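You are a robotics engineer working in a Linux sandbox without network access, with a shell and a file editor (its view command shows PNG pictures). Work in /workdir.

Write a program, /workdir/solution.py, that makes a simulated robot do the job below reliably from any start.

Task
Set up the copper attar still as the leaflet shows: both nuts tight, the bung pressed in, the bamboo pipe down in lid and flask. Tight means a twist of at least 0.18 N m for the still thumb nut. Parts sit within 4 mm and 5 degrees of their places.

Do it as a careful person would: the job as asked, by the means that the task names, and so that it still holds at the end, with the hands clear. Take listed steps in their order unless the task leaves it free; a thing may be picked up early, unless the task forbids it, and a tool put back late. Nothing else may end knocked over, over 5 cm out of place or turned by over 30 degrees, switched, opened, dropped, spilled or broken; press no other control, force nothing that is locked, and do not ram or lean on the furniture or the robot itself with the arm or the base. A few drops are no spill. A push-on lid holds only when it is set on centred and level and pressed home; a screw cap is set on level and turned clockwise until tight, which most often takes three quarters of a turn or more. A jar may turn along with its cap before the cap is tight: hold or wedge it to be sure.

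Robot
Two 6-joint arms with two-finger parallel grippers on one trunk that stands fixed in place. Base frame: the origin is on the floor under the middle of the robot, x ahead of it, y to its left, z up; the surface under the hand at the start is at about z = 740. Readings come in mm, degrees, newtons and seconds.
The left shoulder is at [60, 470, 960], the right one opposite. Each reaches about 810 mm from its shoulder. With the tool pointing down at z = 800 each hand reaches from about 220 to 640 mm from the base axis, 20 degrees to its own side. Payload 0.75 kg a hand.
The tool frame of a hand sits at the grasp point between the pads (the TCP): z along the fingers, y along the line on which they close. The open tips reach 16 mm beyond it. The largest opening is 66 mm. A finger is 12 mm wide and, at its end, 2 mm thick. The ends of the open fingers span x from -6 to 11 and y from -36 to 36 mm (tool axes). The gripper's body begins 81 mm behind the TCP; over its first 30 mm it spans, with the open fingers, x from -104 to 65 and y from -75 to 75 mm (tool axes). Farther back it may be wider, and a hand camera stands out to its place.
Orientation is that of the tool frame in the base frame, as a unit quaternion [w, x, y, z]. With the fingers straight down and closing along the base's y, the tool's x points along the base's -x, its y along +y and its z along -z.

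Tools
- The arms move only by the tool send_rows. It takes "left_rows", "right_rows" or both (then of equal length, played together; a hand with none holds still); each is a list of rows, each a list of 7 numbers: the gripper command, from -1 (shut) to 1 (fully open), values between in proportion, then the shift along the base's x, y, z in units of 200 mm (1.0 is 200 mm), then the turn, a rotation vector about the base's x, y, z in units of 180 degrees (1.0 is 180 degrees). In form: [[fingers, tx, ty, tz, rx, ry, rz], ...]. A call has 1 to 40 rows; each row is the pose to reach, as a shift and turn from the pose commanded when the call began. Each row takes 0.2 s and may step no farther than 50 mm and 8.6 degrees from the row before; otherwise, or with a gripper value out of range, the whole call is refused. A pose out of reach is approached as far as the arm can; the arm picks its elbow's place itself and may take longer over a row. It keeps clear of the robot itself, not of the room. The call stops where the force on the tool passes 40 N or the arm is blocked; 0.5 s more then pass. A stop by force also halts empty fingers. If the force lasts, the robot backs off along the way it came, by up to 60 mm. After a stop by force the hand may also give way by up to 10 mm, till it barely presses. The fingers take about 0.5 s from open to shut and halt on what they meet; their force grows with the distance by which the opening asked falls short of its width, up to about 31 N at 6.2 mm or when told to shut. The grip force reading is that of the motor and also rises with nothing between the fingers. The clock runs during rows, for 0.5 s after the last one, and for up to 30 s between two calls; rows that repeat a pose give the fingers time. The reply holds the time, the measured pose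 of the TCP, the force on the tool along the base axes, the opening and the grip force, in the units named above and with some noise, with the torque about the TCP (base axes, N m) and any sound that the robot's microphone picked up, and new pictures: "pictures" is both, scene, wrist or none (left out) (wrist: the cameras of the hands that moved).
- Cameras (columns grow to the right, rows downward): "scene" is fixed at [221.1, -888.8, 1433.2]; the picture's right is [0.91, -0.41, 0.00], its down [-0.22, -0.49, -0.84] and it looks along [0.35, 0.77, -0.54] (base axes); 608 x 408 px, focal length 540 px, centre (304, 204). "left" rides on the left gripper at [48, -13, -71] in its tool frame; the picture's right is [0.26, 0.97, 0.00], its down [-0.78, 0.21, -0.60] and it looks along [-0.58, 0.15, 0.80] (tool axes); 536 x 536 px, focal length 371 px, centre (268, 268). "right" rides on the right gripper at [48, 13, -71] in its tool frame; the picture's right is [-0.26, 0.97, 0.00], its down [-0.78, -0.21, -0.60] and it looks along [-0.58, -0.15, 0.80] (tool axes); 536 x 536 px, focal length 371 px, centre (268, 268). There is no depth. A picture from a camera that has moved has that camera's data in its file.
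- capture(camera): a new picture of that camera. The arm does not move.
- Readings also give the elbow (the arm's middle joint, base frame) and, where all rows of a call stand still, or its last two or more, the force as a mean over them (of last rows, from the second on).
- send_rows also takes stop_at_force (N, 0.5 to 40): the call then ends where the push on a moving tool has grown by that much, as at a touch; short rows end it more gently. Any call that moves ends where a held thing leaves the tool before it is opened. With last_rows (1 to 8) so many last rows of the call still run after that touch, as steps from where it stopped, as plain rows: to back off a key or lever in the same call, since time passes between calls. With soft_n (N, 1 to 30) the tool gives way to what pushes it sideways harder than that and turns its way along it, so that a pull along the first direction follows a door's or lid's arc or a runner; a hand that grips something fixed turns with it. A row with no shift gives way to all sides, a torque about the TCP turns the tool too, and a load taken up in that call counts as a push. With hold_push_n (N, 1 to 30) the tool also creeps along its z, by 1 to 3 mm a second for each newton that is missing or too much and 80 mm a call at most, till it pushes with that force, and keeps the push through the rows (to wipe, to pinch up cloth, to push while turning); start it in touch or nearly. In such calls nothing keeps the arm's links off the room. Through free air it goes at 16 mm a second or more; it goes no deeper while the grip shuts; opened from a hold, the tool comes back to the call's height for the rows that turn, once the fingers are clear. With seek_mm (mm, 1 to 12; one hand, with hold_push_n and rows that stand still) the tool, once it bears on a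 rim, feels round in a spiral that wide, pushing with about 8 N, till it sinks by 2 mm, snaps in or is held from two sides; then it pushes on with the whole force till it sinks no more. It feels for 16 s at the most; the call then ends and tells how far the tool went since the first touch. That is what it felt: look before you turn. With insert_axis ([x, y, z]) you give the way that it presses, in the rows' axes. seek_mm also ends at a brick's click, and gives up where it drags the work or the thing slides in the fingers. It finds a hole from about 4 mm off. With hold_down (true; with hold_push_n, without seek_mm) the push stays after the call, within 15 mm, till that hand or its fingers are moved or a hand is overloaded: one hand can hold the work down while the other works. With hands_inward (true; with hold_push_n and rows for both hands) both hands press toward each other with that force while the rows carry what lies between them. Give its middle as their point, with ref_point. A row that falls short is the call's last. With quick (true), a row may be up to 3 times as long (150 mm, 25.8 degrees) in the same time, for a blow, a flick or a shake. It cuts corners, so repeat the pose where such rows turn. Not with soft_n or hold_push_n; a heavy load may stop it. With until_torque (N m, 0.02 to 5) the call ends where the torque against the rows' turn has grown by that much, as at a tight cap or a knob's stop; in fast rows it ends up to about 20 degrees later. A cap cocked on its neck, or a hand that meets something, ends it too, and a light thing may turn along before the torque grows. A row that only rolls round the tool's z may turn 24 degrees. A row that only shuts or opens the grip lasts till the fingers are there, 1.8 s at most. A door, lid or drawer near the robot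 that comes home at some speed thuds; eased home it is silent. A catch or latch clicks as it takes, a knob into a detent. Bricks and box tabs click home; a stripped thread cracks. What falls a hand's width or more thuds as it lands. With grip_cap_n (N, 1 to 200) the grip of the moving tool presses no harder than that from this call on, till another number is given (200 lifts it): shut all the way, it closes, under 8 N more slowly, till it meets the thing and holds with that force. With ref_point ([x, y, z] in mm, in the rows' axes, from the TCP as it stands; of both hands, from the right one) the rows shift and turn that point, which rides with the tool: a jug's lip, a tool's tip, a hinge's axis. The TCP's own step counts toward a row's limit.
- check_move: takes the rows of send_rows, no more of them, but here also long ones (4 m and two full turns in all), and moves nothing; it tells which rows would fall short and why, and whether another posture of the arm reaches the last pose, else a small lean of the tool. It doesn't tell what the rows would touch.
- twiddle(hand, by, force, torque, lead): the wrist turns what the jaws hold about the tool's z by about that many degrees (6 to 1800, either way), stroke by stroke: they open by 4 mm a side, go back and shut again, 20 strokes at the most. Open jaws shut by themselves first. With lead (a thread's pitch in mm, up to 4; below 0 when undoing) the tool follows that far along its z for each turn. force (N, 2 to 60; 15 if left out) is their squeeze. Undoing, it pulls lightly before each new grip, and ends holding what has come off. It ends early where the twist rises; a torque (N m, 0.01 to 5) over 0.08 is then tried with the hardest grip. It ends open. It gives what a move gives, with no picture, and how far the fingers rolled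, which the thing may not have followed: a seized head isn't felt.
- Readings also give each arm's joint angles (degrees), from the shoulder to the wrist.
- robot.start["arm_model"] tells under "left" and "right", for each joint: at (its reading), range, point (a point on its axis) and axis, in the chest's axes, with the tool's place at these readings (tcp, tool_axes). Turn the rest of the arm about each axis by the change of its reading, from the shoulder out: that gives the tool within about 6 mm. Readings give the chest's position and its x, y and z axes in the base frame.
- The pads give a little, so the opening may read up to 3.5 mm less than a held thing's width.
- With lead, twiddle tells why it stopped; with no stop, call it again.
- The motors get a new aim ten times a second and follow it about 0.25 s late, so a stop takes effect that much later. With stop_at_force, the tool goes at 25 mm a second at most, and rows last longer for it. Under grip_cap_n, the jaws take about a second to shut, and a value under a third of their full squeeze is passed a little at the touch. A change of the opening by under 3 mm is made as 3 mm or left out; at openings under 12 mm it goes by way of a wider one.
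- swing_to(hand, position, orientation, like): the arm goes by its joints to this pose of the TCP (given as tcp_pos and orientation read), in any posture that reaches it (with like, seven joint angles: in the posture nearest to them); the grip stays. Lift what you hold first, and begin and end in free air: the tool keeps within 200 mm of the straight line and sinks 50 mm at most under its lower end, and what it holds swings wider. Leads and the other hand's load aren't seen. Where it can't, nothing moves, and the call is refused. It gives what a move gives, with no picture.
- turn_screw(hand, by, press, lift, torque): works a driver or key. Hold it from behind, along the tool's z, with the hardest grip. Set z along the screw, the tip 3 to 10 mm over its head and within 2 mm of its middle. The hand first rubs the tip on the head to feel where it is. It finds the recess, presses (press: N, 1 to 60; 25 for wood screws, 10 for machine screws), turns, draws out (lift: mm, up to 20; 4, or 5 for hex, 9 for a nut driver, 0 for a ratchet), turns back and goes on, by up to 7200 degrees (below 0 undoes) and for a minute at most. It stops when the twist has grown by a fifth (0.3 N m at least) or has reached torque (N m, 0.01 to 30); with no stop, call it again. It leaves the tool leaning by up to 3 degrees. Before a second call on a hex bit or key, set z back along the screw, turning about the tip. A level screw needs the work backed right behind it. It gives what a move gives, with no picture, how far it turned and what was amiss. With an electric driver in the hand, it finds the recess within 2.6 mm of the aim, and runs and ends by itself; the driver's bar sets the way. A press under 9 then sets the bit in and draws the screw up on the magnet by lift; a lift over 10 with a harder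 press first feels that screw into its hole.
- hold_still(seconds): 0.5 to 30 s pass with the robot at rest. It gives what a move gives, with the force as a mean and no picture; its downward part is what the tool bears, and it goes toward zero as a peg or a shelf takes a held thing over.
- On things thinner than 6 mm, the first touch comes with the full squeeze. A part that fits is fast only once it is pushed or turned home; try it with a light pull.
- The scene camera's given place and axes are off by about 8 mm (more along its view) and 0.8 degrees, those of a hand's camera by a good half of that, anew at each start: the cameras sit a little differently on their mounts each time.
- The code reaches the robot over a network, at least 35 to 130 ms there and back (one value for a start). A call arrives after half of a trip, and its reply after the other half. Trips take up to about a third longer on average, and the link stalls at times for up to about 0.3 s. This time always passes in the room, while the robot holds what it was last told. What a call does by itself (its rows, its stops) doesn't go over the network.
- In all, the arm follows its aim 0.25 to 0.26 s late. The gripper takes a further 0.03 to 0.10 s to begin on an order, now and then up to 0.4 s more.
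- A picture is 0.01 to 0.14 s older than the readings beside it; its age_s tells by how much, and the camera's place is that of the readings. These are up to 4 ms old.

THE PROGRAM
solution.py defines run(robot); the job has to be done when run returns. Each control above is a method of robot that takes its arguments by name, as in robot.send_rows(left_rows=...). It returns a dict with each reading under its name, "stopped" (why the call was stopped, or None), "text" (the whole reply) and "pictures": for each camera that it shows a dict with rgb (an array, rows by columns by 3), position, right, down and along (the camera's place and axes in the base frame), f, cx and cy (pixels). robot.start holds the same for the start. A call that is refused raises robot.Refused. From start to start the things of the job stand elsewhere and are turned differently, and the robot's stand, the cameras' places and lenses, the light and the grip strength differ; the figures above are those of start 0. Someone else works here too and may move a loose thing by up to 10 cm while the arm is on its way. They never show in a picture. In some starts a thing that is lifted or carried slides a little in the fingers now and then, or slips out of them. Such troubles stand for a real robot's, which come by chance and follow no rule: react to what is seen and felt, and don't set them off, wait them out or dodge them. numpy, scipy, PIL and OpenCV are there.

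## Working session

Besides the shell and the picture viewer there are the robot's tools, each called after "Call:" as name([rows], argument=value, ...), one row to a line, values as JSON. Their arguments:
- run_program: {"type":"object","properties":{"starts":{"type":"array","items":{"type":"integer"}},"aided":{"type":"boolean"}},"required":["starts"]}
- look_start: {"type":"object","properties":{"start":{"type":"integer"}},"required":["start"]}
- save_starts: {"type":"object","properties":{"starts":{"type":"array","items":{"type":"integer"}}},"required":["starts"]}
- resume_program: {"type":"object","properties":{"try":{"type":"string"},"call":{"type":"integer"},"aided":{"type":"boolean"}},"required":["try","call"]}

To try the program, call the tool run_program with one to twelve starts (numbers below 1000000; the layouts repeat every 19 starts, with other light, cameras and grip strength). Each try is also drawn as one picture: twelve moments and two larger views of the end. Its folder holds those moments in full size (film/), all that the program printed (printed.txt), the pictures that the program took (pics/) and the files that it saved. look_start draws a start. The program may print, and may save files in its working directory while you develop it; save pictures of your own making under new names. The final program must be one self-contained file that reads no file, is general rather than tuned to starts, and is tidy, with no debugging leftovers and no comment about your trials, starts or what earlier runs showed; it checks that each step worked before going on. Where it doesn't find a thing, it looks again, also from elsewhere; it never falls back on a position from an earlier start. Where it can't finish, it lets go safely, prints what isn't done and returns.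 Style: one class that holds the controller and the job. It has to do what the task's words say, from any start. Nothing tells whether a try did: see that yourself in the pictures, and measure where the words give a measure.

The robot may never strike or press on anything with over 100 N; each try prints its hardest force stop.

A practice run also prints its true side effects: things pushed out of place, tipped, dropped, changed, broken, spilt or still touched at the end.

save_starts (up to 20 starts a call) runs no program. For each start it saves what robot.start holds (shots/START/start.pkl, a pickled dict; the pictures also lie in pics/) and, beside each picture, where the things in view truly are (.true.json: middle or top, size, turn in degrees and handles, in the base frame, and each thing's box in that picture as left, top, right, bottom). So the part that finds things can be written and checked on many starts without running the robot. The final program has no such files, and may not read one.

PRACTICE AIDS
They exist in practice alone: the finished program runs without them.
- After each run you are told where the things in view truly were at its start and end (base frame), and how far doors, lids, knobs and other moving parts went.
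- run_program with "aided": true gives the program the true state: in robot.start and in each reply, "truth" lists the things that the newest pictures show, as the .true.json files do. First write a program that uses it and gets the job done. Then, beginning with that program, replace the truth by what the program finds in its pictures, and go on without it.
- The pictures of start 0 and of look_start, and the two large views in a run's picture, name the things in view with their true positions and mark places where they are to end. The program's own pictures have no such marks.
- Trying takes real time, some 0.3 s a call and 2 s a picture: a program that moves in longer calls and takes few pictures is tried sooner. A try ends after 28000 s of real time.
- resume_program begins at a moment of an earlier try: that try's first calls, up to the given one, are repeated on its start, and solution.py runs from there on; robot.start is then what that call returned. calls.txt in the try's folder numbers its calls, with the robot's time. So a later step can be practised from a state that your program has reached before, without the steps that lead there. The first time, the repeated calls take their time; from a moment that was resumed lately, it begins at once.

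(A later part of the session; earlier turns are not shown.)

```bash
cd /workdir; cat src/h_class_work.py
```

```text
    # ------------------------------------------------------------ planning

    def posture_costs(self, arm, maps, poses, stroke, opening):
        """How awkward each tool pose is, with a straight stroke upward from it (inf: impossible)."""
        joints, costs = self.solve(arm, poses), np.full(poses.shape[:-2], np.inf)
        room = np.minimum(joint_room(joints), joint_room(self.solve(arm, shift(z=stroke) @ poses)))
        tilt = lean(poses @ DOWN)
        able = (room > 0) & (tilt < 62)
        costs[able] = (tilt[able] / 22) ** 2 + 20 / (1 + room[able]) + crowding(maps, poses[able], arm.body, opening)
        costs[able] += np.where(clearance(maps, forearm_points(poses[able], joints[able])) < 10, np.inf, 0)
        return costs

    def grasp_costs(self, name, maps, poses, stroke):
        """Posture costs of a part's grasps, by arm, grip, tilt and yaw."""
        return np.array([[self.posture_costs(arm, maps, tools, stroke, hold.opening)
                          for tools, hold in zip(poses, GRIPS[name.split()[0]])] for arm in self.arms])

    def seat_pose(self, name):
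        under = SEATS[name].base
        base = self.things[under].pose if under in self.built else self.seat_pose(under)
        if name == "flask":
            base = shift(*(base - self.things["stove"].pose)[:3, 3]) @ self.things["stove"].pose
        if name == "pipe":
            span = (base[:3, 3] - apply(self.things["lid"].pose, 50 * UP)) * (1, 1, 0)
            base = shift(*base[:3, 3] - span / 2) @ turn(Z, np.degrees(np.arctan2(span[Y], span[X])))
        return base @ SEATS[name].at

    def free_spots(self, name, maps):
        """Places on the table with room to set a part down, spread over what the arms reach."""
        if name == "pipe":
            return [self.things["rack"].pose @ shift(z=STANDS_AT[name][0])] if "rack" in self.things else []
        room = cv2.distanceTransform((maps[0] < TABLE + 1).astype(np.uint8), cv2.DIST_L2, 5) * CELL
        needed = length(shape_of(name).points[:, :2]).max() + 10
        spots = []
        for x, y in itertools.product((230, 390), range(-560, 560, 160)):
            block_of = np.stack(np.meshgrid(x + np.arange(0, 160, 8), y + np.arange(0, 160, 8)), axis=-1).reshape(-1, 2)
            spare = np.minimum(room[map_cells(block_of)], block_of[:, X] - 190) - needed
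            if spare.max() > 0:
                spots.append(shift(*block_of[np.minimum(spare, 50).argmax()], TABLE))
        return spots

    def plan(self, name, aside=False, change=None):
        """Chooses arm and grasp for taking a part to its seat, or to a spot from where that works better.

        With a change, the part is only to be moved by that much where it is.
        """
        thing, maps = self.things[name], self.free_room(name)
        if not thing.shape.period:
            level = np.cross(UP, thing.pose[:3, Z]) @ thing.pose[:3, :3]
            thing.pose = thing.pose @ turn(Z, np.degrees(np.arctan2(level[Y], level[X])))
        grasps, own = grasps_of(name)
        period = thing.shape.period
        picking = own + self.grasp_costs(name, maps, thing.pose @ grasps, 40)
        if change is None:
            seated = shift(z=SEATS[name].short) @ self.seat_pose(name)
            placing = best_by_symmetry(self.grasp_costs(name, maps, seated @ grasps, SEATS[name].top + HOVER), period)
        else:
            placing = self.grasp_costs(name, self.free_room(name, *self.built), change @ thing.pose @ grasps, 40)
        placing[:, [hold.rake != 0 for hold in GRIPS[name.split()[0]]]] = np.inf
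        options = [] if aside else [(picking + placing, None)]
        if aside or change is None and (picking + placing).min() > picking.min() + placing.min() + 5:
            for spot in self.free_spots(name, maps):
                there = self.grasp_costs(name, maps, spot @ grasps, 40)
                for yaw in range(0, period % 360 or 1, 10):
                    turned_there = np.roll(there, -yaw // 10, axis=-1)
                    onward = (own + turned_there + placing).min() - own.min() + 4
                    options.append((picking + best_by_symmetry(turned_there, period) + onward, spot @ turn(Z, yaw)))
        costs, spot = min(options, key=lambda option: option[0].min(), default=(np.array(np.inf), None))
        if np.isinf(costs.min()):
            raise RuntimeError(f"no grasp takes the {name} to its place")
        choice = np.unravel_index(costs.argmin(), costs.shape)
        return Record(arm=self.arms[choice[0]], hold=GRIPS[name.split()[0]][choice[1]],
                      grasp=grasps[choice[1:]], spot=spot, cost=costs.min())

    # ------------------------------------------------------------ handling

    def confirm(self, arm, name):
        """Looks at a part from where the hand is, and corrects its place."""
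        before = self.things[name].pose
        if self.best_pose([self.photograph(arm)], name, [before], SLIDING, (10, 6, 4)) < SEEN:
            self.things[name].pose = before
            raise RuntimeError(f"the {name} isn't where it was")

    def approach(self, name, plan):
        plan.arm.plan, plan.arm.opening = plan, 66
        self.travel(plan.arm, shift(z=40) @ self.things[name].pose @ plan.grasp)
        self.confirm(plan.arm, name)

    def take_hold(self, name, plan):
        arm = plan.arm
        self.approach(name, plan)
        arm.opening = plan.hold.opening
        self.lower(arm, self.things[name].pose @ plan.grasp, 6, FINGERTIPS, 2)
        self.confirm(arm, name)
        self.lower(arm, self.things[name].pose @ plan.grasp, 0, FINGERTIPS, 0.8)
        self.set_fingers(arm, plan.hold.width + 3)
        self.set_fingers(arm, 0)
        self.check_grip(arm, name, plan.hold)
        in_hand = inverse(self.tool(arm)) @ self.things[name].pose
        centring = plan.hold.rake - apply(in_hand @ plan.grasp, FINGERTIPS)[:, Y].mean()
        arm.held, arm.in_hand = name, shift(y=centring) @ in_hand

    def pick(self, name, plan):
        self.take_hold(name, plan)
        self.rise(plan.arm, 40, 5)
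        self.check_grip(plan.arm, name, plan.hold)

    def check_grip(self, arm, name, hold):
        if abs(self.reading(arm, "finger_gap") + 1.5 - hold.width) > 4.5:
            raise RuntimeError(f"the {name} isn't in the fingers")

    def let_go(self, arm, opening=0.0):
        gap = self.reading(arm, "finger_gap")
        arm.held = None
        self.set_fingers(arm, gap + 4)
        self.set_fingers(arm, max(opening, gap + 10))
        self.rise(arm, 50)

    def stack(self, name, without=None):
        """A part, with those that shift along with it."""
        mates = [part for stack in STACKS if name in stack for part in stack]
        return [name] + [part for part in mates if part in self.built and part not in (name, without)]

    def track(self, views, name, spread):
        """Sees where a part of the closed pot is now; the others have slid along with it."""
        before = self.things[name].pose
        score = self.refit(views, [name], spread)
        moved = (self.things[name].pose - before)[:2, 3]
        if score < SEEN - 0.1 or length(moved) > 3 * spread[X]:
            self.things[name].pose = before
            raise RuntimeError(f"the {name} isn't where it was")
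        for part in {*self.stack("pot"), "lid"} - {name}:
            self.things[part].pose = shift(*moved) @ self.things[part].pose

    def measure(self, arm, bases):
        """Sees, with each camera at hand, where the held part and what it goes onto truly are."""
        views = [self.photograph(each) for each in self.arms if not each.parked]
        for base in bases:
            if base == "lid":
                self.track(views, base, NUDGED)
            else:
                self.refit(views, self.stack(base), NUDGED)
        name, tool = arm.held, self.tool(arm)
        score = self.refit(views, [name], IN_FINGERS, tool @ shift(*FINGERTIPS.mean(axis=0)))
        if score < SEEN - 0.1:
            raise RuntimeError(f"the {name} doesn't show in the fingers")
        arm.in_hand = inverse(tool) @ self.things[name].pose

    def handiest(self, arm, goal, stroke, opening):
        """Of the turns that leave the held part the same at its goal, the one that suits the arm best."""
        spins = turn(Z, np.arange(0, 360, shape_of(arm.held).period or 5))
        maps = self.free_room(arm.held)
        poses = goal @ spins @ inverse(arm.in_hand)
        costs = np.min([self.posture_costs(arm, maps, shift(z=short) @ poses, stroke, opening) + 5 * short
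                        for short in (0, 2, 4)], axis=0)
        if np.isinf(costs.min()):
            raise RuntimeError(f"the {arm.held} sits too awkwardly in the fingers")
        return spins[costs.argmin()]

    def set_down(self, arm, spot):
        name, opening = arm.held, arm.plan.hold.opening
        spot = spot @ self.handiest(arm, spot, HOVER, opening)
        tool = spot @ inverse(arm.in_hand)
        self.travel(arm, shift(z=HOVER + 10) @ tool)
        self.check_grip(arm, name, arm.plan.hold)
        self.lower(arm, tool, 3, FINGERTIPS, 3)
        self.lower(arm, tool, -5, FINGERTIPS)
        self.let_go(arm, opening)
        self.things[name].pose = spot

    def near_seat(self, name):
        return SEATS[name].base in self.built and self.misfit(name)[0] < 6 and self.misfit(name)[1] < SEATS[name].gate - 2

    def misfit(self, name):
        """How far a part is from its seat: sideways, in height, and by its lean."""
        offset = inverse(self.seat_pose(name)) @ self.things[name].pose
        keys = SEATS[name].keys
        sideways = length((apply(offset, keys)[:, None] - keys)[..., :2]).min(axis=1).max()
        return sideways, (apply(offset, keys) - keys)[:, Z].mean(), lean(offset)

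    def sits(self, name, short=0.0, within=3.5):
        sideways, height, slant = self.misfit(name)
        DEBUG and print("  misfit %.1f z%.1f t%.1f" % (sideways, height, slant))
        return sideways < within and -3 - SEATS[name].sunk < height < short + 2.5 and slant < 4.5

    def put_in(self, name, plan):
        """Threads the held part into its seat, and keeps hold of it till it is seen to be there."""
        arm, place = plan.arm, SEATS[name]
        bases = ["lid"] * (name in (*NUTS, "pipe")) + [place.base]
        hover = place.top + HOVER
        spin = self.handiest(arm, shift(z=place.short) @ self.seat_pose(name), hover, plan.hold.opening)

        def goal():
            return self.seat_pose(name) @ spin @ inverse(arm.in_hand)

        def down_to(height, *precision):
            return self.lower(arm, goal(), height, apply(arm.in_hand, place.keys), *precision)

        self.travel(arm, shift(z=hover) @ goal())
        self.check_grip(arm, name, plan.hold)
        self.look_at(name, [Record(arm=arm, joints=arm.aim)], elevation=25)
        for _ in range(5):
            self.measure(arm, bases)
            if place.play < 2:
                down_to(place.gate + 9, 1.5, 6)
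                self.measure(arm, bases)
            height = down_to(place.gate + 2.5, 0.4 * place.play, 2.5, place.gate - 1)
            if height < place.gate + 4.5:
                height = down_to(place.short, 1.2 if place.play > 1 or place.short else np.inf)
            if name in NUTS and height > place.proud + 2.5:
                self.feel_for_hole(arm)
            self.check_grip(arm, name, plan.hold)
            self.measure(arm, bases)
            if self.sits(name, max(place.proud, place.short)):
                return
            self.rise(arm, hover - self.misfit(name)[1] + 4, 5)
            arm.trim = np.zeros(6)
            if not arm.in_step:
                self.travel(arm, shift(z=hover) @ goal(), alone=False)
        raise RuntimeError(f"the {name} doesn't go into its seat")

    def inspect(self, name, proud):
        """Looks at a part that has been let go; tells whether it is in its seat."""
        views = self.look_at(name, [self.photograph(arm) for arm in self.arms if not arm.parked])
        self.refit(views, self.stack(SEATS[name].base, name), NUDGED)
        score = self.refit(views, [name], IN_SEAT)
        return self.sits(name, proud) and score > SEEN

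    def stroke_for(self, name, lowest):
        """The arm and the grasps, in turning order, that make the best stroke on a nut at this place."""
        maps, options = self.free_room(name), []
        for arm, tilt, skew in itertools.product(self.arms, np.arange(-45, 46, 2.5), (0, -10, 10)):
            grasps = turn(Z, -np.arange(0, 360, STROKE_STEP)) @ shift(z=10.5) @ turn(X, skew) @ turn(Y, -tilt) @ HANGING
            poses = shift(*lowest) @ grasps
            costs = self.posture_costs(arm, maps, poses, 5, NUT_OPENING) + abs(tilt) / 5 + abs(skew) / 2
            joints = self.solve(arm, poses)
            costs[abs(joints - np.roll(joints, 1, axis=0)).max(axis=1) > 3 * STROKE_STEP] = np.inf
            for first in np.flatnonzero(np.isfinite(costs)):
                order = (first + np.arange(280 // STROKE_STEP)) % len(costs)
                total = np.maximum.accumulate(costs[order])[1:] + 800 / STROKE_STEP / np.arange(1, len(order))
                options.append((total.min(), arm, grasps[order[:total.argmin() + 2]]))
        cost, *choice = min(options, key=lambda option: option[0], default=[np.inf])
        if np.isinf(cost):
            raise RuntimeError(f"no hand can turn the {name}")
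        return choice

    def clearest(self, arm, name, poses):
        """The first of the tool poses from which the lid hides least of a nut."""
        points = apply(self.things[name].pose, 1.3 * shape_of(name).points[::5])
        sights = ((pose @ arm.mount)[:3, 3] - points for pose in poses)
        return np.argmin([(first_hit(self.things["lid"], points, unit(sight)) < length(sight)).sum() for sight in sights])

    def screw(self, name, turns=MOST_TURNS):
        """Turns a nut clockwise, stroke by stroke, till it has had so many turns in all or is tight."""
        nut, thread = self.things[name], self.threads[name]
        arm, stroke = self.stroke_for(name, nut.pose[:3, 3] - UP * max(self.misfit(name)[1], 0))

        def poses():
            return shift(*nut.pose[:3, 3]) @ stroke

        def swing_back(first, last):
            self.follow(arm, [arm.aim, *self.solve(arm, poses()[steps_between(first, last)])])

        at = watch = self.clearest(arm, name, poses())
        arm.opening, seen_at = 44, -1.0
        self.travel(arm, shift(z=25) @ poses()[watch])
        self.track([self.photograph(arm)], name, ON_STUD)
        self.lower(arm, poses()[watch], 1, FINGERTIPS, 1.8)
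        while thread.turns < turns and not self.is_tight(name):
            if thread.turns > seen_at + 0.4 or self.twists(name).max(initial=0) > TIGHT / 2:
                swing_back(at, watch)
                self.track([self.photograph(arm)], name, ON_STUD)
                at, seen_at = watch, thread.turns
            if at:
                swing_back(at, 0)
            self.lower(arm, poses()[0], 1, FINGERTIPS, 1.8)
            at = self.turn_once(arm, name, poses()[:2 + int(360 * (turns - thread.turns) / STROKE_STEP)])
            DEBUG and print(" end#%d %.2f" % (self.robot.n, thread.turns), np.round(self.tool(arm)[:3, 3] - poses()[at][:3, 3], 1), self.reading(arm, "finger_gap"), np.round(nut.pose[:3, 3], 1))
            arm.opening = NUT_OPENING + max(0, 10 - lean(stroke[0] @ DOWN) / 3)
        self.let_go(arm, arm.opening)

    def turn_once(self, arm, name, poses):
        """Grips a nut and turns it through the poses, feeling its twist; tells at which pose it ended.

        A nut that resists works its way out of the fingers, so the stroke ends there for a new grip.
        """
        thread, path, at = self.threads[name], self.solve(arm, poses), 0
        while at < len(path) - 1 and not (at and self.twists(name)[-1] > 0.75 * TIGHT):
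            piece = path[at + 1:at + (4 if thread.turns > EASY_TURNS else 13)]
            arm.opening = NUT_SQUEEZE
            self.follow(arm, [arm.aim, *piece], rest=0)
            self.check_grip(arm, name, GRIPS["nut"][0])
            at += len(piece)
            thread.turns += len(piece) * STROKE_STEP / 360
            thread.torques.append(self.reading(arm, "torque")[Z])
            DEBUG and print(" %.2f" % thread.torques[-1], end="")
        return at

    def twists(self, name):
        """The latest twists on a nut: the torque readings, less what they showed while it ran freely."""
        torques = self.threads[name].torques or [0.0]
        return np.array(torques[-8:]) - np.median(torques)

    def is_tight(self, name):
        """Whether a nut has borne well over the twist asked for, or has kept slipping in the hardest grip."""
        twists = self.twists(name)
        return twists.max() > 1.6 * TIGHT or twists[twists > TIGHT / 2].sum() > 3.5 * TIGHT

    def on_stove(self, name):
        """Where a part stands along and across the stove."""
        return (inverse(self.things["stove"].pose) @ self.things[name].pose)[:2, 3]

    def see_pot(self):
        """Sees where the closed pot and its spout are on the stove: it can slide on its lugs and rock about them."""
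        views = self.look_at("pot", [], 2, 35)
        for name in ("ring", "lid"):
            self.things[name].pose = self.seat_pose(name)
        self.refit(views, ["stove"], NUDGED)
        self.refit(views, ["lid", "pot", "ring"], ROCKED, self.things["pot"].pose @ shift(*LUGS.mean(axis=0)))
        self.refit(views, ["lid"], NUDGED)
        self.things["pot"].pose = self.things["lid"].pose @ inverse(SEATS["lid"].at)
        for name in self.stack("pot")[1:]:
            self.things[name].pose = self.seat_pose(name)
        for name in NUTS:
            self.refit(views, [name], ON_STUD)
        return np.mean([self.on_stove(name) for name in NUTS], axis=0), self.on_stove("lid")

    def see_receiver(self):
        """Sees where spout, tub and flask stand on the stove."""
        for name in ("tub", "flask", "bung"):
            self.things[name].pose = self.seat_pose(name)
        views = self.look_at("flask", self.look_at("lid", [], 1, 50, 60), 2, 45, 30)
        for names in (["stove"], ["lid"], ["tub"], self.stack("flask")):
            if self.refit(views, names, NUDGED) < SEEN:
                raise RuntimeError(f"the {names[0]} isn't where it was")
        return [self.on_stove(name) for name in ("lid", "tub", "flask")]

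    def nudge(self, name, change, lift, keys=np.zeros((1, 3))):
        """Lifts a part a little in its seat and changes its pose, with its key points on a straight way."""
        plan = self.plan(name, change=change)
        arm = plan.arm
        self.take_hold(name, plan)
        start, keys = self.tool(arm), apply(arm.in_hand, keys)
        if lift:
            self.lower(arm, start, lift, keys, 2.5)
            middle = shift(*keys.mean(axis=0))
            way = shift(z=lift) @ self.between(start @ middle, change @ start @ middle, 6) @ inverse(middle)
            self.follow(arm, self.solve(arm, way) + arm.aim - self.solve(arm, shift(z=lift) @ start))
            self.lower(arm, change @ start, lift, keys, 1.2)
        self.lower(arm, change @ start, 0, keys, 0.6)
        self.let_go(arm, plan.hold.opening)

    def along_stove(self, way):
        return shift(*self.things["stove"].pose[:2, :2] @ way)
```

```bash
cd /workdir; cat src/g_class_see.py
```

```text
    # ------------------------------------------------------------ seeing

    def photograph(self, arm):
        picture = self.robot.capture(camera=arm.name)["pictures"][arm.name]
        if arm.mount is None:
            arm.mount = arm.nominal = inverse(self.read_pose(arm)) @ camera_pose(picture)
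        joints = joint_angles(arm.side, camera_pose(picture) @ inverse(arm.nominal))
        view = Record(arm=arm, joints=joints, gap=self.reading(arm, "finger_gap"), rgb=picture["rgb"],
                      lens=np.array([picture["f"], picture["cx"] - 0.5, picture["cy"] - 0.5]),
                      blinds=self.limbs(self.other(arm)), distances={})
        if arm.grey is not None:
            self.develop(view)
        return view

    @staticmethod
    def develop(view):
        """Adds what the searches work on; the colour flags are 0 where the fingers hide the scene."""
        view.image = cv2.GaussianBlur(16 * np.sqrt(view.rgb.astype(np.float32)), (0, 0), 0.7)
        view.flags = colour_flags(view.rgb, view.arm.grey) * ~finger_mask(view.arm.mount, view)

    def camera(self, view):
        return self.tool(view.arm, view.joints) @ view.arm.mount

    def calibrate_camera(self, arm):
        """Finds how the camera sits on the hand, from the fingers against the wall."""
        fits = []
        for place in FACING_WALL:
            self.travel(arm, reach_pose(arm.side, *place))
            views = []
            for opening in (20, 43, 66):
                self.set_fingers(arm, opening)
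                views.append(self.photograph(arm))
            fits.append(fit_mount(views, arm.mount))
            if fits[-1][1] > 0.85:
                break
        arm.mount = max(fits, key=lambda fit: fit[1])[0]
        arm.lens, arm.window = views[-1].lens, np.uint8(~finger_mask(arm.mount, views[-1]))

    def survey(self, arm, aside=0):
        """Pictures of the arm's half of the table, from many sides."""
        views = []
        for swing, *place in SURVEY:
            pose = reach_pose(arm.side, swing + aside, *place)[None]
            if self.hand_clearance(arm, self.free_room(), pose, self.solve(arm, pose))[0] == MARGINS[-1]:
                arm.opening = 66
                self.travel(arm, pose[0])
                views.append(self.photograph(arm))
        return views

    def edges_in(self, view, name, border=-4):
        """The points of a thing's outline that a picture should show, a few pixels apart."""
        thing, camera = self.things[name], self.camera(view)
        eye, turned_by = camera[:3, 3], thing.pose[:3, :3].T
        points, tangents, outward, colours, rim = outline(thing.shape, apply(inverse(thing.pose), eye))
        points = apply(thing.pose, points)
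        local = apply(inverse(camera), points)
        pixels, scale = project(view.lens, local), view.lens[0] / np.maximum(local[:, Z], 1)
        use = (local[:, Z] > 20) & (abs(pixels - view.lens[1:]) < view.lens[1:] + border).all(axis=1)
        use = np.flatnonzero(use & (np.arange(len(use)) * 0.618 % 1 < scale * EDGE_STEP / 2.5))
        if border < 0 and len(use):
            use = use[sample(view.flags, pixels[use, None])[:, 0] > 0]
        for other in (*self.things.values(), *view.blinds):
            to_eye = eye - points[use]
            use = use[first_hit(other, points[use], unit(to_eye)) > length(to_eye)]
        normals = edge_normals(view.lens, local[use], tangents[use] @ turned_by @ camera[:3, :3])
        inward = -(normals * local[use, :2]).sum(axis=1) / local[use, Z]
        slopes = np.c_[normals, inward] @ camera[:3, :3].T * scale[use, None]
        sign = np.where((slopes * (outward[use] @ turned_by)).sum(axis=1) < 0, -1, 1)[:, None]
        return Record(points=points[use], pixels=pixels[use], normals=normals * sign, slopes=slopes * sign,
                      colours=colours[use], rim=rim[use], scale=scale[use], count=len(use))

    def match(self, view, name, reach):
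        """How far the picture's edges lie from a thing's outline, and the weight of each finding."""
        seen = self.edges_in(view, name, reach if reach > 10 else -4)
        if seen.count < 8:
            return seen, np.zeros(seen.count), np.zeros(seen.count)
        if reach > 10:
            moved, score = best_shift(view.flags, seen, reach)
            return seen, seen.normals @ moved, np.full(seen.count, max(score - 0.2, 0) / seen.count)
        offsets, found = find_edges(view.image, seen.pixels, seen.normals, reach, 5, view.flags, seen.colours)
        return seen, offsets, found * np.where(seen.rim, 1, 0.5) / (2 + 0.5 * seen.scale ** 2)

    def agreement(self, views, *names):
        """The share of the things' outlines that the pictures show where they should be."""
        agreeing, total = 0, 5
        for view, name in itertools.product(views, names):
            seen, offsets, weights = self.match(view, name, 4)
            worth = np.where(seen.rim, 1, 0.3)
            agreeing += worth[(weights > 0) & (abs(offsets) < 0.8 + 0.5 * seen.scale)].sum()
            total += worth.sum()
        return agreeing / total

    def group(self, names, spread, frame=None):
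        """Things that a fit moves as one, by about this spread along and round the frame's axes."""
        first = self.things[names[0]]
        if frame is None:
            frame = shift(*apply(first.pose, first.shape.middle))
            spread = spread * (1, 1, 1, 1, 1, first.shape.period > 0 or lean(first.pose) > 15)
        return Record(names=names, spread=np.array(spread, float), frame=frame)

    def fit(self, views, groups, reaches, calibrate=False):
        """Moves groups of things, and if asked the arms' errors, till outlines lie on the pictures' edges."""
        spread = np.concatenate([ARM_ERROR_SPREAD * calibrate] * 2 + [group.spread for group in groups])
        state = np.zeros(len(spread))
        state[:36] = np.concatenate([arm.error / ARM_ERROR_SPREAD for arm in self.arms])
        for reach in reaches:
            rows = []
            for view, (k, group) in itertools.product(views, enumerate(groups)):
                arm, first = view.arm, 18 * (view.arm.side < 0)
                screws = np.vstack([joint_screws(arm.side, view.joints + arm.error[:6]),
                                    frame_screws(shift(*shoulder(arm.side))),
                                    frame_screws(self.tool(arm, view.joints))])
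                for name in group.names:
                    seen, offsets, weights = self.match(view, name, reach)
                    pull = np.c_[seen.slopes, np.cross(seen.points, seen.slopes)]
                    slopes = np.zeros((seen.count, len(spread)))
                    slopes[:, first:first + 18] = -pull @ screws.T
                    slopes[:, 36 + 6 * k:42 + 6 * k] = pull @ frame_screws(group.frame).T
                    rows.append((slopes * spread, offsets, weights))
            step = robust_step(*map(np.concatenate, zip(*rows)), state, max(0.6, reach / 5))
            state += step
            step *= spread
            for arm, change in zip(self.arms, step[:36].reshape(2, 18)):
                arm.error = arm.error + change
                arm.foot, arm.tip = about(shoulder(arm.side), motion(arm.error[6:12])), motion(arm.error[12:])
            for group, change in zip(groups, step[36:].reshape(-1, 6)):
                moved = group.frame @ motion(change) @ inverse(group.frame)
                group.frame = moved @ group.frame
                for name in group.names:
                    self.things[name].pose = moved @ self.things[name].pose

    def strays(self, view, name, poses, limit):
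        """For each of many poses, how far a thing's outline strays from the picture's edges."""
        seen = self.edges_in(view, name)
        if seen.count < 8:
            return 0
        use = np.arange(0, seen.count, 1 + seen.count // 160)
        own = apply(inverse(self.things[name].pose), seen.points[use])
        pixels = project(view.lens, carried(inverse(self.camera(view)) @ poses, own))
        column, row = np.clip(pixels + 0.5, 0, len(view.rgb) - 1).astype(int).transpose(2, 0, 1)
        facing = np.round(np.arctan2(*seen.normals[use].T[::-1]) * 8 / np.pi).astype(int) % 8
        apart = np.zeros(row.shape)
        for colours in set(seen.colours[use]):
            if colours not in view.distances:
                view.distances[colours] = edge_distances(view, colours)
            those = seen.colours[use] == colours
            apart[:, those] = view.distances[colours][facing[those], row[:, those], column[:, those]]
        costs = np.where(sample(view.flags, pixels) > 0, np.minimum(apart / (1.5 + limit * seen.scale[use]), 1), 0.7)
        return costs @ np.where(seen.rim[use], 1, 0.5)

    def hunt(self, views, group):
        """Searches widely round a group's pose, in ever narrower rounds of random trials."""
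        chance, kept = np.random.default_rng(0), np.zeros((30, 6))
        starts = {name: self.things[name].pose for name in group.names}
        for width in 0.65 ** np.arange(8):
            trials = np.vstack([kept, np.repeat(kept, 80, axis=0) + chance.normal(size=(2400, 6)) * width])
            moves = np.tile(SAME, (len(trials), 1, 1))
            moves[:, :3, 3] = trials[:, :3] * group.spread[:3]
            moves[:, :3, :3] = Rotation.from_rotvec(trials[:, 3:] * group.spread[3:], degrees=True).as_matrix()
            moves = group.frame @ moves @ inverse(group.frame)
            costs = length(trials) + sum(self.strays(view, name, moves @ starts[name], 6 * width)
                                         for view in views for name in starts)
            kept = trials[np.argsort(costs)[:30]]
            for name, start in starts.items():
                self.things[name].pose = moves[costs.argmin()] @ start

    def refit(self, views, names, spread, frame=None):
        """Fits things that have probably stayed put, but may have moved as one; tells how well they then show."""
        def place(poses):
            for name, pose in zip(names, poses):
                self.things[name].pose = pose

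        starts, results = [self.things[name].pose for name in names], []
        for freedom in (0.1, 1, 3):
            place(starts)
            if freedom >= 1:
                self.hunt(views, self.group(names, spread * freedom, frame))
            self.fit(views, [self.group(names, spread * 0.15, frame)], (4, 3, 3))
            results.append((self.agreement(views, *names) - 0.03 * min(freedom, 2),
                            [self.things[name].pose for name in names]))
            score, poses = max(results, key=lambda result: result[0])
            if freedom >= 1 and score > SURE - 0.1:
                break
        DEBUG and print("  " + names[0], [round(float(r[0]), 2) for r in results], end="")
        place(poses)
        return score

    def suppose(self, name, pose):
        self.things[name] = Record(shape=shape_of(name), pose=pose)

    def likely_poses(self, views, name, attitudes, count):
        """Where on the table the pictures' colours fit a thing's ground plan, in any of the attitudes."""
        shape, layers = shape_of(name), {}
        cameras = [inverse(self.camera(view)) for view in views]
        yaws = turn(Z, np.arange(0, shape.period or 1, 5))
        poses = [yaw @ attitude for attitude in attitudes for yaw in yaws]
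        best, which = np.zeros(VOTE_CELLS, np.float32), np.zeros(VOTE_CELLS, int)
        for k, pose in enumerate(poses):
            score = np.zeros(VOTE_CELLS, np.float32)
            marks = plan_marks(shape, pose)
            for colour, height, inside, outside in marks:
                if (colour, height) not in layers:
                    layers[colour, height] = colour_layer(views, cameras, colour, TABLE + height)
                for (i, j), add in ((inside, np.add), (outside, np.subtract)):
                    add(score, layers[colour, height][i:i + VOTE_CELLS[0], j:j + VOTE_CELLS[1]], out=score)
            score /= len(marks)
            which[score > best] = k
            best = np.maximum(best, score)
        peaks = np.argwhere((best == cv2.dilate(best, np.ones((9, 9), np.uint8))) & (best > 0.06))
        peaks = sorted(peaks, key=lambda peak: -best[tuple(peak)])[:count]
        return [shift(*VOTE_CORNER + VOTE_CELL * peak, TABLE) @ poses[which[tuple(peak)]] for peak in peaks]

    def find_landmark(self, views, name):
        """A rough place for a large thing, from pictures whose cameras may be degrees off."""
        guesses = []
        for view in views[::2]:
            guesses += [pose for pose in self.likely_poses([view], name, [SAME], 1)
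                        if all(length(difference(pose, guess)) > 40 for guess in guesses)]

        def support(pose):
            self.suppose(name, pose)
            scores = (best_shift(view.flags, self.edges_in(view, name, 50), 50)[1] for view in views)
            return 0 if self.overlaps(name, 0.5) else sum(score ** 2 for score in scores)

        if guesses:
            self.suppose(name, max(guesses, key=support))

    def overlaps(self, name, share):
        """Whether a thing's middle is nearer to another's than this share of their sizes."""
        thing = self.things[name]
        return any(length((apply(other.pose, other.shape.middle) - apply(thing.pose, thing.shape.middle))[:2])
                   < share * 2 * min(other.shape.radius, thing.shape.radius)
                   for other in self.things.values() if other is not thing)

    def calibrate_arms(self, views):
        """Finds the joints' true zeros, as those with which all pictures agree on the landmarks."""
        for arm in self.arms:
            own = [view for view in views if view.arm is arm]
            table = [(x, y, TABLE) for x in range(260, 640, 12) for y in range(-560, 561, 12)]
            greys = np.vstack([sample(view.rgb * ~finger_mask(arm.mount, view)[..., None],
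                                      project(view.lens, apply(inverse(self.camera(view)), table))[None])[0]
                               for view in own])
            arm.grey = table_grey(greys[greys.min(axis=1) > 0])
            for view in own:
                self.develop(view)
        for name in LANDMARKS:
            self.find_landmark(views, name)
        self.fit(views, [self.group([name], SLIDING) for name in self.things], (60, 30, 14, 8, 5), calibrate=True)

    def best_pose(self, views, name, guesses, spread, reaches, enough=1.0):
        """Fits a thing from each guess and keeps the best; tells how well that agrees with the pictures."""
        best, best_pose = 0.0, None
        for guess in guesses:
            self.suppose(name, guess)
            before, score = -1.0, 0.25
            while score > before + 0.05:
                self.fit(views, [self.group([name], spread)], reaches)
                before, score = score, self.agreement(views, name)
                if score > SURE:
                    break
            if best_pose is None or score > best:
                best, best_pose = score, self.things[name].pose
            if best > enough:
                break
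        if best_pose is not None:
            self.suppose(name, best_pose)
        return best

    def find_attitude(self, views, name):
        """Tries a nut that may have tipped over every way up, where it lies."""
        thing = self.things[name]
        views = sorted(views, key=lambda view: -self.edges_in(view, name).count)[:4]
        tips = [SAME, turn(Y, 180)] + [turn(Z, yaw) @ turn(Y, tilt) for tilt in (47, 95) for yaw in range(0, 360, 45)]
        for _ in range(2):
            knob = apply(self.things[name].pose, KNOB)
            guesses = [shift(*knob) @ tip @ shift(*-KNOB) for tip in tips]
            score = self.best_pose(views, name, guesses, TUMBLING, (12, 7, 5, 3))
            if length(apply(self.things[name].pose, KNOB) - knob) < 3:
                break
        if lean(self.things[name].pose) > 15:
            return score
        middle = apply(self.things[name].pose, thing.shape.middle)
        return self.best_pose(views, name, [shift(*middle - thing.shape.middle)], SLIDING + PERCHED, (4, 3))

    def find(self, views, name, fallen=False):
        """Searches the pictures for a thing anywhere on the table; tells whether it was found."""
        self.things.pop(name, None)
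        heights, shape, results = self.free_room()[0], shape_of(name), [(0.0, SAME)]

        def places(attitudes, count):
            poses = self.likely_poses(views, name, attitudes, 30)
            clouds = (apply(pose, shape.points) for pose in poses)
            return [pose for pose, cloud in zip(poses, clouds)
                    if (cloud[:, Z] < heights[map_cells(cloud)] - 2).mean() < 0.3][:count]

        def attempt(guesses, spread, reaches):
            for guess in guesses:
                if results[-1][0] <= SURE:
                    score = self.best_pose(views, name, [guess], spread, reaches)
                    if name in NUTS and score > 0.2:
                        score = self.find_attitude(views, name)
                    results.append((score, self.things[name].pose))

        flips = turn(Z, [0, 180] if shape.period == 360 else [0])
        standing = places([shift(z=z) for z in STANDS_AT.get(name, (0,))], 4 if name in NUTS else 8)
        attempt([pose @ flip for pose in standing for flip in flips], SLIDING + PERCHED * (name in NUTS), (8, 4))
        for height in (0, PLATE) if fallen and results[-1][0] <= SURE else ():
            attempt(places([shift(z=height) @ pose for pose in (SAME, *tipped_attitudes(shape))], 4), TUMBLING, (30, 12, 7, 4))
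        score, pose = max(results, key=lambda result: result[0])
        self.suppose(name, pose)
        if score < SEEN:
            del self.things[name]
        return score >= SEEN

    def viewpoints(self, arm, name, taken, elevation, farther):
        """Tool poses from which the arm can look at a thing, and how much each would show."""
        thing = self.things[name]
        middle = apply(thing.pose, thing.shape.middle)
        ahead = middle - shoulder(arm.side)
        facing = shift(*middle) @ turn(Z, np.degrees(np.arctan2(ahead[Y], ahead[X])))
        poses = np.array([facing @ turn(X, roll) @ turn(Y, -tilt) @ turn(Z, yaw) @ DOWN
                          @ shift(*-apply(arm.mount, np.multiply(sight, distance + farther + thing.shape.radius)))
                          for roll in (-20, 0, 20) for tilt in (-20, 0, 15, 30, 45)
                          for yaw in (-150, -100, -60, -30, 0, 30, 60, 100, 150)
                          for distance in (120, 170, 260) for sight in (UP, (0, -0.28, 0.96))])
        joints = self.solve(arm, poses)
        poses, joints = poses[joint_room(joints) > 0], joints[joint_room(joints) > 0]
        if not len(poses):
            return []
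        eyes = (poses @ arm.mount)[:, :3, 3]
        points = apply(thing.pose, thing.shape.points[::1 + len(thing.shape.points) // 60])
        rays = unit(eyes[:, None] - points).reshape(-1, 3)
        shown = sample(arm.window, project(arm.lens, carried(inverse(poses @ arm.mount), points))).ravel() > 0
        for other in (*self.things.values(), *self.limbs(self.other(arm))):
            if other is not thing:
                shown &= np.isinf(first_hit(other, np.tile(points, (len(eyes), 1)), rays))
        directions = unit(eyes - middle)
        worth = shown.reshape(len(eyes), len(points)).mean(axis=1) - length(eyes - middle) / 700
        worth -= abs(directions[:, Z] - np.sin(np.radians(elevation))) + abs(joints - arm.aim).max(axis=1) / 1000
        for view in taken:
            worth -= 0.5 * np.maximum(0, 1 - length(directions - unit(self.camera(view)[:3, 3] - middle)) / 0.9)
        maps = self.free_room(beside=self.other(arm) if self.other(arm).held else None)
        clear = self.hand_clearance(arm, maps, poses, joints) == MARGINS[-1]
        return [(value, arm, pose) for value, pose in zip(worth[clear], poses[clear])]

    def look_at(self, name, views, count=1, elevation=55, farther=0):
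        """Adds close pictures of a thing's place, each from a new side."""
        for _ in range(count):
            choices = [choice for arm in self.arms if not arm.held
                       for choice in self.viewpoints(arm, name, views, elevation, farther)]
            if choices:
                _, arm, pose = max(choices, key=lambda choice: choice[0] - 0.1 * choice[1].parked)
                arm.opening = 66
                self.travel(arm, pose)
                views = views + [self.photograph(arm)]
        return views

    def take_stock(self):
        """Calibrates cameras and arms, and finds everything on the table."""
        views = []
        for arm in self.arms:
            self.swing(arm, self.solve(arm, reach_pose(arm.side, *PARKED)))
        for arm in reversed(self.arms):
            self.calibrate_camera(arm)
            views += self.survey(arm)
        self.calibrate_arms(views)
        self.things = {}
        for name in [name for name in SHAPES if name != "nut"]:
            self.find(views, name)
        self.fit(views, [self.group([name], SLIDING) for name in self.things], (6, 4, 3), calibrate=True)
        for name in NUTS:
            self.find(views, name)
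        missing = [name for name in ("stove", *SEATS) if name not in self.things]
        if missing:
            views += [view for arm in self.arms for view in self.survey(arm, 14)]
            for name in missing:
                self.find(views, name, fallen=name in SEATS)
        if "stove" not in self.things:
            raise RuntimeError("the stove isn't to be seen")
        return views

    def look_closely(self, name):
        """Checks a thing's pose from two sides; tells whether it is there."""
        views = self.look_at(name, [], 2, 40)
        if name in NUTS and not self.near_seat(name):
            return self.find_attitude(views, name) > SEEN + 0.1
        return self.refit(views, [name], IN_SEAT) > SEEN + 0.1

    def locate(self, name):
        """Finds a part again: where it was last, then round about, then on the whole table."""
        if name in self.things:
            if self.look_closely(name):
                return
            if self.find(self.look_at(name, [], 3, 70, 150), name, fallen=True) and self.look_closely(name):
                return
        self.searches += 1
        views = [view for arm in self.arms for view in self.survey(arm, 17 * self.searches % 29 - 10)]
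        if not (self.find(views, name, fallen=True) and self.look_closely(name)):
            self.things.pop(name, None)
            raise RuntimeError(f"the {name} isn't to be seen")
```

```bash
cd /workdir; cat src/i_class_job.py src/z_run.py src/d_room.py; cat dev/hooks.py dev/logw.py dev/x_all.py dev/build.sh
```

```text
    # ------------------------------------------------------------ the job

    def get_ready(self, name, again):
        """Finds the parts, and fetches the nuts from behind the stove while a hand can still get there."""
        if not again or "stove" not in self.things:
            self.take_stock()
        for nut in NUTS:
            behind = (self.things[nut].pose - self.seat_pose("pot"))[:2, 3] if nut in self.things else (0, 0)
            if behind[X] > 0 and length(behind) < 180:
                self.locate(nut)
                self.move_aside(nut, self.plan(nut, aside=True))

    def move_aside(self, name, plan):
        self.pick(name, plan)
        self.measure(plan.arm, [])
        self.set_down(plan.arm, plan.spot)

    def uncover(self, name):
        """Takes away any loose nut that lies on a part or leans against it."""
        def cloud(of):
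            return apply(self.things[of].pose, shape_of(of).points[::2])

        for nut in NUTS:
            if nut in self.things and nut not in (name, *self.built) and cdist(cloud(nut), cloud(name)).min() < 3:
                self.locate(nut)
                if cdist(cloud(nut), cloud(name)).min() < 3:
                    self.move_aside(nut, self.plan(nut, aside=True))

    def install(self, name, again):
        """Takes a part from wherever it is to its seat, by way of the other hand if need be."""
        if again or name not in self.things or name in NUTS:
            self.locate(name)
        if not self.sits(name, SEATS[name].proud):
            self.uncover(name)
            plan = self.plan(name)
            for _ in range(3):
                if plan.spot is not None:
                    self.move_aside(name, plan)
                    plan = self.plan(name)
            self.pick(name, plan)
            self.put_in(name, plan)
            self.let_go(plan.arm, plan.hold.opening)
            if not self.inspect(name, SEATS[name].proud):
                raise RuntimeError(f"the {name} hasn't stayed in its seat")
        self.built.append(name)

    def clamp(self, name, again):
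        """Runs the handier nut almost down, so that the lid stays level, and then tightens both."""
        if again:
            self.centre("pot", ATTEMPTS)
        near, far = sorted(NUTS, key=lambda nut: self.things[nut].pose[X, 3])
        for nut, turns in ((near, EASY_TURNS), (far, MOST_TURNS), (near, MOST_TURNS)):
            if self.threads[nut].turns < turns and not self.is_tight(nut):
                self.screw(nut, turns)
        self.see_pot()
        for nut in NUTS:
            if not (self.is_tight(nut) and self.sits(nut, 1, 6)):
                self.threads[nut].turns = EASY_TURNS
                del self.threads[nut].torques[-8:]
                raise RuntimeError(f"the {nut} isn't down and tight on the {name}")

    def centre(self, name, again):
        """Sets the closed pot straight by its spout, if turning the nuts has shifted it."""
        for leeway in 0.4 * np.arange(4) + again:
            pot, spout = self.see_pot() - np.array([FIRE_X, 0])
            DEBUG and print("  pot", np.round(pot, 1), np.round(spout, 1))
            if self.sits(name, 1, 9) and max(length(pot), length(spout)) < 3.2 + leeway / 3 and spout[X] < leeway - 0.5:
                return
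            pose, seated = self.things[name].pose, self.seat_pose(name) @ shift(-0.8, 0, 1)
            seated = seated @ turn(Z, 180 * round(heading(inverse(seated) @ pose) / 180))
            self.nudge("lid", seated @ inverse(pose), 4, apply(inverse(SEATS["lid"].at), LUGS))
            self.things[name].pose = seated
        raise RuntimeError(f"the {name} doesn't sit straight in the stove")

    def press_home(self, name, again):
        """Presses on the bung's head with the fingertips till it snaps in."""
        if again:
            self.locate(name)
        plan = self.plan(name, change=SAME)
        arm = plan.arm
        self.approach(name, plan)
        arm.opening = 24
        on_top = self.things[name].pose @ shift(z=10.5) @ plan.grasp
        self.lower(arm, on_top, 4, FINGERTIPS, 1)
        self.lower(arm, on_top, -6, FINGERTIPS)
        snapped = self.press(arm, PRESS_FORCE)
        self.rise(arm, 50)
        self.set_fingers(arm, 66)
        if not (self.inspect(name, -1) and (snapped or again)):
            raise RuntimeError(f"the {name} may not be right in")

    def line_up(self, name, again):
        """Shifts tub and flask within their play, till the bung is as far from the spout as the pipe needs."""
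        for leeway in 0.15 * np.arange(6) + again:
            spout, tub, flask = self.see_receiver()
            DEBUG and print("  span", np.round(spout, 1), np.round(tub, 1), np.round(flask, 1))
            way = np.array([np.clip(spout[X] + SPAN, TUB_X - 2, TUB_X + 2.6), 0]) - flask
            if abs(way[X]) < 1 + leeway and length(flask - (TUB_X, 0)) < 3.6:
                return
            if (flask + way - tub)[X] > 2.2 or abs(tub[Y]) > 1.8:
                self.nudge("tub", self.along_stove((TUB_X + 1.8, 0) - tub), 0)
            else:
                self.nudge(name, self.along_stove(way + 0.7 * unit(way)), 4)
        raise RuntimeError(f"the {name} doesn't line up with the spout")

    def free_hands(self):
        """Leaves what is held in its seat or on the table, and draws the hands back."""
        for arm in self.arms:
            name = arm.held
            if name and self.reading(arm, "finger_gap") > arm.plan.hold.width - 6 and name not in self.built \
                    and not self.near_seat(name):
                maps = self.free_room(name)
                spots = sorted(self.free_spots(name, maps),
                               key=lambda spot: abs(length((spot[:3, 3] - shoulder(arm.side))[:2]) - 400))
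                for arm.in_hand, spot in itertools.product((arm.in_hand, inverse(arm.plan.grasp)), spots):
                    with contextlib.suppress(RuntimeError):
                        if arm.held:
                            self.set_down(arm, spot)
            if arm.held or not arm.parked and arm.opening < 66:
                self.let_go(arm)

    def persist(self, step, name):
        """Does a step, and begins it afresh where it goes wrong; tells whether it got done."""
        for again in range(ATTEMPTS):
            try:
                step(name, again)
                return True
            except (RuntimeError, self.robot.Refused) as trouble:
                print(f"Setback: {trouble}.")
                with contextlib.suppress(RuntimeError, self.robot.Refused):
                    self.free_hands()
        return False

    def run(self):
        after = {NUTS[-1]: [(self.clamp, "lid"), (self.centre, "pot")],
                 "bung": [(self.press_home, "bung"), (self.line_up, "flask")]}
        steps = [(self.get_ready, "parts")]
        for name in SEATS:
            steps += [(self.install, name), *after.get(name, ())]
        while steps and self.persist(*steps[0]):
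            del steps[0]
        for arm in self.arms * 2:
            with contextlib.suppress(RuntimeError, self.robot.Refused):
                self.park(arm)
        undone = ", ".join(f"{step.__name__.replace('_', ' ')} {name}" for step, name in steps)
        print(f"Not done: {undone}." if steps else "The still is set up.")


def run(robot):
    StillBuilder(robot).run()
# ---------------------------------------------------------------- free room

CELL = 2.0
MAP_CORNER, MAP_CELLS = np.array([-100.0, -900.0]), np.array([560, 900])
MARGINS = (0, 2, 4, 6, 10, 16)
STAND_EDGE = np.array([178, 0, 836])


def box_points(x, y, z, step):
    """Points all over a box's surface."""
    ticks = [np.linspace(low, high, 2 + int((high - low) / step)) for low, high in (x, y, z)]
    grid = np.stack(np.meshgrid(*ticks, indexing="ij"), axis=-1)
    surface = np.ones(grid.shape[:3], bool)
    surface[1:-1, 1:-1, 1:-1] = False
    return grid[surface]


def body_blocks(side):
    """The gripper's rail, housing, bracket, wrist and camera, in the tool frame."""
    boxes = (((-24, 16), (-75, 75), (-111, -80)), ((-36, 30), (-52, 52), (-111, -83)),
             ((-95, -35), (-42, 42), (-140, -89)), ((-106, -95), (-42, 42), (-140, -100)),
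             ((-42, 42), (-42, 42), (-240, -111)))
    lens = turn(Z, -15 * side) @ shift(49.7, 0, -71) @ turn(Y, -37)
    return [*(block(UNSEEN, *box) for box in boxes), block(UNSEEN, (-8, 8), (-8, 8), (-20, -3), lens)]


def body_points(side):
    return np.vstack([apply(piece.at, box_points(*piece.bounds, 12)) for piece in body_blocks(side)])


HAND_SHAPE = solid(360, *body_blocks(1), body_blocks(-1)[-1])
FOREARM_SHAPE = solid(0, tube(UNSEEN, 0, 55, -FOREARM, 30))
FINGER_SHAPE = solid(360, *(block(UNSEEN, (-4 - 0.35 * back, 9 + 0.22 * back), (0.1 * back, 5 + 0.45 * back),
                                  (16 - back, 8 - back)) for back in range(0, 80, 8)))


def finger_points(gap):
    points = []
    for z in (16, 13, 10, 6, 2, -3, -8, -14, -20, -27, -34, -42, -50, -60, -70):
        x0, x1, y0, y1 = (np.interp(-z, *np.array([(-s[0], s[k]) for s in FINGER]).T) for k in (1, 2, 3, 4))
        points += itertools.product(np.linspace(x0, x1, 4), (y0 + gap / 2, y1 + gap / 2), [z])
    return np.vstack([points, np.multiply(points, (1, -1, 1))])


def map_cells(points):
    cells = np.clip(((points[..., :2] - MAP_CORNER) / CELL + 0.5).astype(int), 0, MAP_CELLS - 1)
    return cells[..., 0], cells[..., 1]


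def height_maps(things):
    """The height of everything on the table, widened by each of the margins."""
    heights = np.full(MAP_CELLS, TABLE, np.float32)
    heights[:map_cells(STAND_EDGE)[X]] = STAND_EDGE[Z]
    for side in BOTH:
        cv2.circle(heights, [int(c) for c in map_cells(shoulder(side))[::-1]], int(85 / CELL), TABLE + 160, -1)
    for thing in things:
        points = apply(thing.pose, thing.shape.points)
        ticks = [CELL * np.arange(points[:, k].min() // CELL, points[:, k].max() / CELL) for k in (X, Y)]
        tops = np.stack(np.meshgrid(*ticks, TABLE + 500), axis=-1).reshape(-1, 3)
        tops[:, Z] -= first_hit(thing, tops, np.broadcast_to(unit(np.array([1e-4, 1e-4, -1])), tops.shape))
        points = np.vstack([points, tops])
        np.maximum.at(heights, map_cells(points), points[:, Z])
    kernels = (cv2.getStructuringElement(cv2.MORPH_ELLIPSE, (2 * int(m / CELL) + 1,) * 2) for m in MARGINS)
    return [cv2.dilate(heights, kernel) for kernel in kernels]


def carried(poses, points):
    """Points of the tool frame at each of several tool poses."""
    return points @ poses[:, :3, :3].transpose(0, 2, 1) + poses[:, None, :3, 3]


def clearance(maps, clouds, upward=True):
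    """For each cloud of points, the widest margin that it keeps (-2: it touches something)."""
    cells, kept = map_cells(clouds), np.full(len(clouds), -2)
    for margin, heights in zip(MARGINS, maps):
        kept[(clouds[..., Z] > heights[cells] + margin * upward).all(axis=1)] = margin
    return kept


def forearm_points(poses, joints):
    """Points along the underside of the forearm, for each pose."""
    frames = turn(Z, joints[:, 0]) @ turn(Y, joints[:, 1] + joints[:, 2])
    frames[:, :3, 3] = poses[:, :3, 3] - HAND * poses[:, :3, 2]
    return carried(frames, np.array([(35, y, -z) for y in (-30, -10, 10, 30) for z in range(40, 300, 20)]))


def joint_room(joints):
    """How far the joints stay from the nearest of their limits."""
    return np.minimum(joints - JOINT_LOW, JOINT_HIGH - joints).min(axis=-1)



# ---- dev hooks
import time as _t, pickle as _pk
DEBUG=True
np.set_printoptions(suppress=True,linewidth=200)
_N={'clay stove':'stove','spirit burner':'burner','still pot':'pot','steam sieve':'sieve','petal basket':'basket','sealing ring':'ring','still lid':'lid','cooling tub':'tub','receiver flask':'flask','bamboo pipe':'pipe','still thumb nut':'nut','cork bung':'bung','nut holder':'holder','pipe holder':'rack','leaflet':'leaflet'}
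def _f(a,n=1): return '('+','.join('%.*f'%(n,x) for x in a)+')'
_LOG=open('dev.txt','w')
_print=print
def print(*a,**k): _print(*a,**k,file=_LOG,flush=True)
def _state(b): return dict(arms=[dict(vars(a)) for a in b.arms],things={n:t.pose for n,t in b.things.items()},rest={k:v for k,v in vars(b).items() if k not in('arms','things','robot','reply')})
def save(b,tag):
    _pk.dump(_state(b),open('state_%s.pkl'%tag,'wb'));print('\n== saved',tag,'call',b.robot.n,'t=%d'%b.reply['time_s'],'cpu %d'%_t.process_time())
def restore(b,f):
    s=_pk.load(open(f,'rb'))
    for a,d in zip(b.arms,s['arms']): vars(a).update(d);a.body=body_points(a.side)
    for n,p in s['things'].items(): b.suppose(n,p)
    vars(b).update(s['rest'])
def _wrap(name,show):
    f=getattr(StillBuilder,name)
    def g(self,*a,**k):
        try: r=f(self,*a,**k)
        except RuntimeError:
            if name in('confirm','measure'): _snap(self,'FAIL '+name,2)
            raise
        show(self,r,*a,**k);return r
    setattr(StillBuilder,name,g)
_last={}
_V=open('views.pkl','wb')
def _snap(b,tag,n=1):
    _pk.dump((tag,b.robot.n,_state(b),[(c,v.arm.name,v.joints,v.gap,v.lens,[x.pose for x in v.blinds]) for c,v in _last['v'][-n:]]),_V);_V.flush()
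_wrap('photograph',lambda b,r,*a:_last.update(v=(_last.get('v',[])+[(b.robot.n,r)])[-4:]))
_wrap('agreement',lambda b,r,*a:_last.update(s=r))
_wrap('plan',lambda b,r,n,*a,**k:print(' plan',n,r.arm.name,'cost %.1f'%r.cost,'tilt %.0f'%lean(r.grasp@DOWN),'w',r.hold.width,'at',_f(b.things[n].pose[:3,3],0),'lean %.0f'%lean(b.things[n].pose),'' if r.spot is None else 'via'+_f(r.spot[:2,3],0)) or _last.update(g=r.grasp))
_wrap('confirm',lambda b,r,a,n:print('  confirm#%d %.2f'%(b.robot.n,_last['s']),end='') or _snap(b,'confirm '+n))
_wrap('pick',lambda b,r,n,p:print('  gap',b.reading(p.arm,'finger_gap')))
_P=shift(3,0,13)
_wrap('measure',lambda b,r,a,*k:print('  hold#%d'%(b.robot.n),_f(difference(inverse(_P)@a.in_hand@_last.get('g',inverse(a.in_hand))@_P,SAME))) or _snap(b,'hold '+a.held,2))
_wrap('inspect',lambda b,r,n,*a:print('  inspect#%d %.2f'%(b.robot.n,_last['s']),r) or _snap(b,'inspect '+n,3))
def _sound(b,r,*a,**k):
    for k,v in b.reply.items():
        if 'sound' in k or 'heard' in k: print('  SOUND#%d'%b.robot.n,v)
_wrap('send',_sound)
def _tr(b,arm,*what):
    r=b.robot.capture(camera=arm.name);t=r.get('truth')
    if not t: return
    t=t['things'] if isinstance(t,dict) else t
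    print('  truth',[(x['name'].split()[-1],_f(x['centre'],0),x.get('yaw'),x.get('tilt')) for x in t if any(w in x['name'] for w in what or('pot','thumb')) and 'holder' not in x['name']])
_wrap('see_pot',lambda b,r:_snap(b,'see_pot',2))
_persist=StillBuilder.persist
_skip=[None]
def _p(b,step,name):
    tag=step.__name__[:5]+'_'+name
    if _skip[0] and _skip[0]!=tag: return True
    _skip[0]=None
    save(b,tag);r=_persist(b,step,name)
    if name=='parts': print({n:_f(t.pose[:3,3],0) for n,t in b.things.items() if n in NUTS},[n for n in SHAPES if n not in b.things])
    return r
StillBuilder.persist=_p
_wrap('find',lambda b,r,v,n,**k:k and print('  find',n,r,_f(b.things[n].pose[:3,3]) if r else '','lean %d'%lean(b.things[n].pose) if r else ''))
_wrap('look_closely',lambda b,r,n:print('  close#%d'%b.robot.n,n,r,'%.2f'%_last['s']) or _snap(b,'close '+n,2))
def resume(robot,d,tag,state=None):
    b=StillBuilder(Logged(robot));restore(b,'/workdir/runs/%s/state_%s.pkl'%(d,state or tag));_skip[0]=tag;return b
def _rep(b,tag):
    views=[b.photograph(a) for a in b.arms if not a.parked]
    for names in (['lid'],['flask','bung'],['pipe']): b.refit(views,names,IN_SEAT)
    s=inverse(b.things['stove'].pose);P=s@b.things['pipe'].pose
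    print('\n',tag,'spout',_f(apply(s@b.things['lid'].pose,[0,0,50])),'foot',_f(b.on_stove('flask')),'bung',_f(b.on_stove('bung')),'short',_f(apply(P,[-LEG_X,0,56])),'long',_f(apply(P,[LEG_X,0,0])),'rot',_f(rotation_vector(P)))
import pickle, os, numpy as np
class Logged:
    """dev wrapper: logs all calls and replies (pictures without pixels) to log.pkl"""
    def __init__(s,robot):
        s._r=robot; s.start=robot.start; s.Refused=robot.Refused; s.n=0
        s._f=open('log.pkl','wb'); s._put('start',{},robot.start)
    def _put(s,name,kw,r):
        r=dict(r)
        if r.get('pictures'):
            import cv2
            r['pictures']={k:{a:(b if a!='rgb' else cv2.imencode('.png',b[...,::-1],[cv2.IMWRITE_PNG_COMPRESSION,1])[1]) for a,b in v.items()} for k,v in r['pictures'].items()}
        pickle.dump((s.n,name,kw,r),s._f); s._f.flush()
    def __getattr__(s,name):
        f=getattr(s._r,name)
        def g(**kw):
            r=f(**kw)
            if name!='check_move': s.n+=1
            s._put(name,kw,r); return r
        return g
def load(d):
    import cv2,glob
    if isinstance(d,int): d=glob.glob('/workdir/runs/%03d_*'%d)[0]
    out=[]
    with open(d+'/log.pkl','rb') as f:
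        while True:
            try: e=pickle.load(f)
            except EOFError: break
            for v in (e[3].get('pictures') or {}).values(): v['rgb']=np.ascontiguousarray(cv2.imdecode(v['rgb'],1)[...,::-1])
            out.append(e)
    return out
ATTEMPTS=4
def run(robot):
    b=StillBuilder(Logged(robot));b.run()
#!/bin/bash
# concatenates the sources; with an argument, solution.py becomes a dev wrapper round that experiment
cd /workdir; cat src/*.py > dev/still.py
if [ -n "$1" ]; then (cat dev/still.py; echo; echo "import sys; sys.path.insert(0,'/workdir/dev'); from logw import Logged"; cat dev/hooks.py dev/$1) > solution.py; else cp dev/still.py solution.py; fi
python3 -m py_compile solution.py; wc -l solution.py
```

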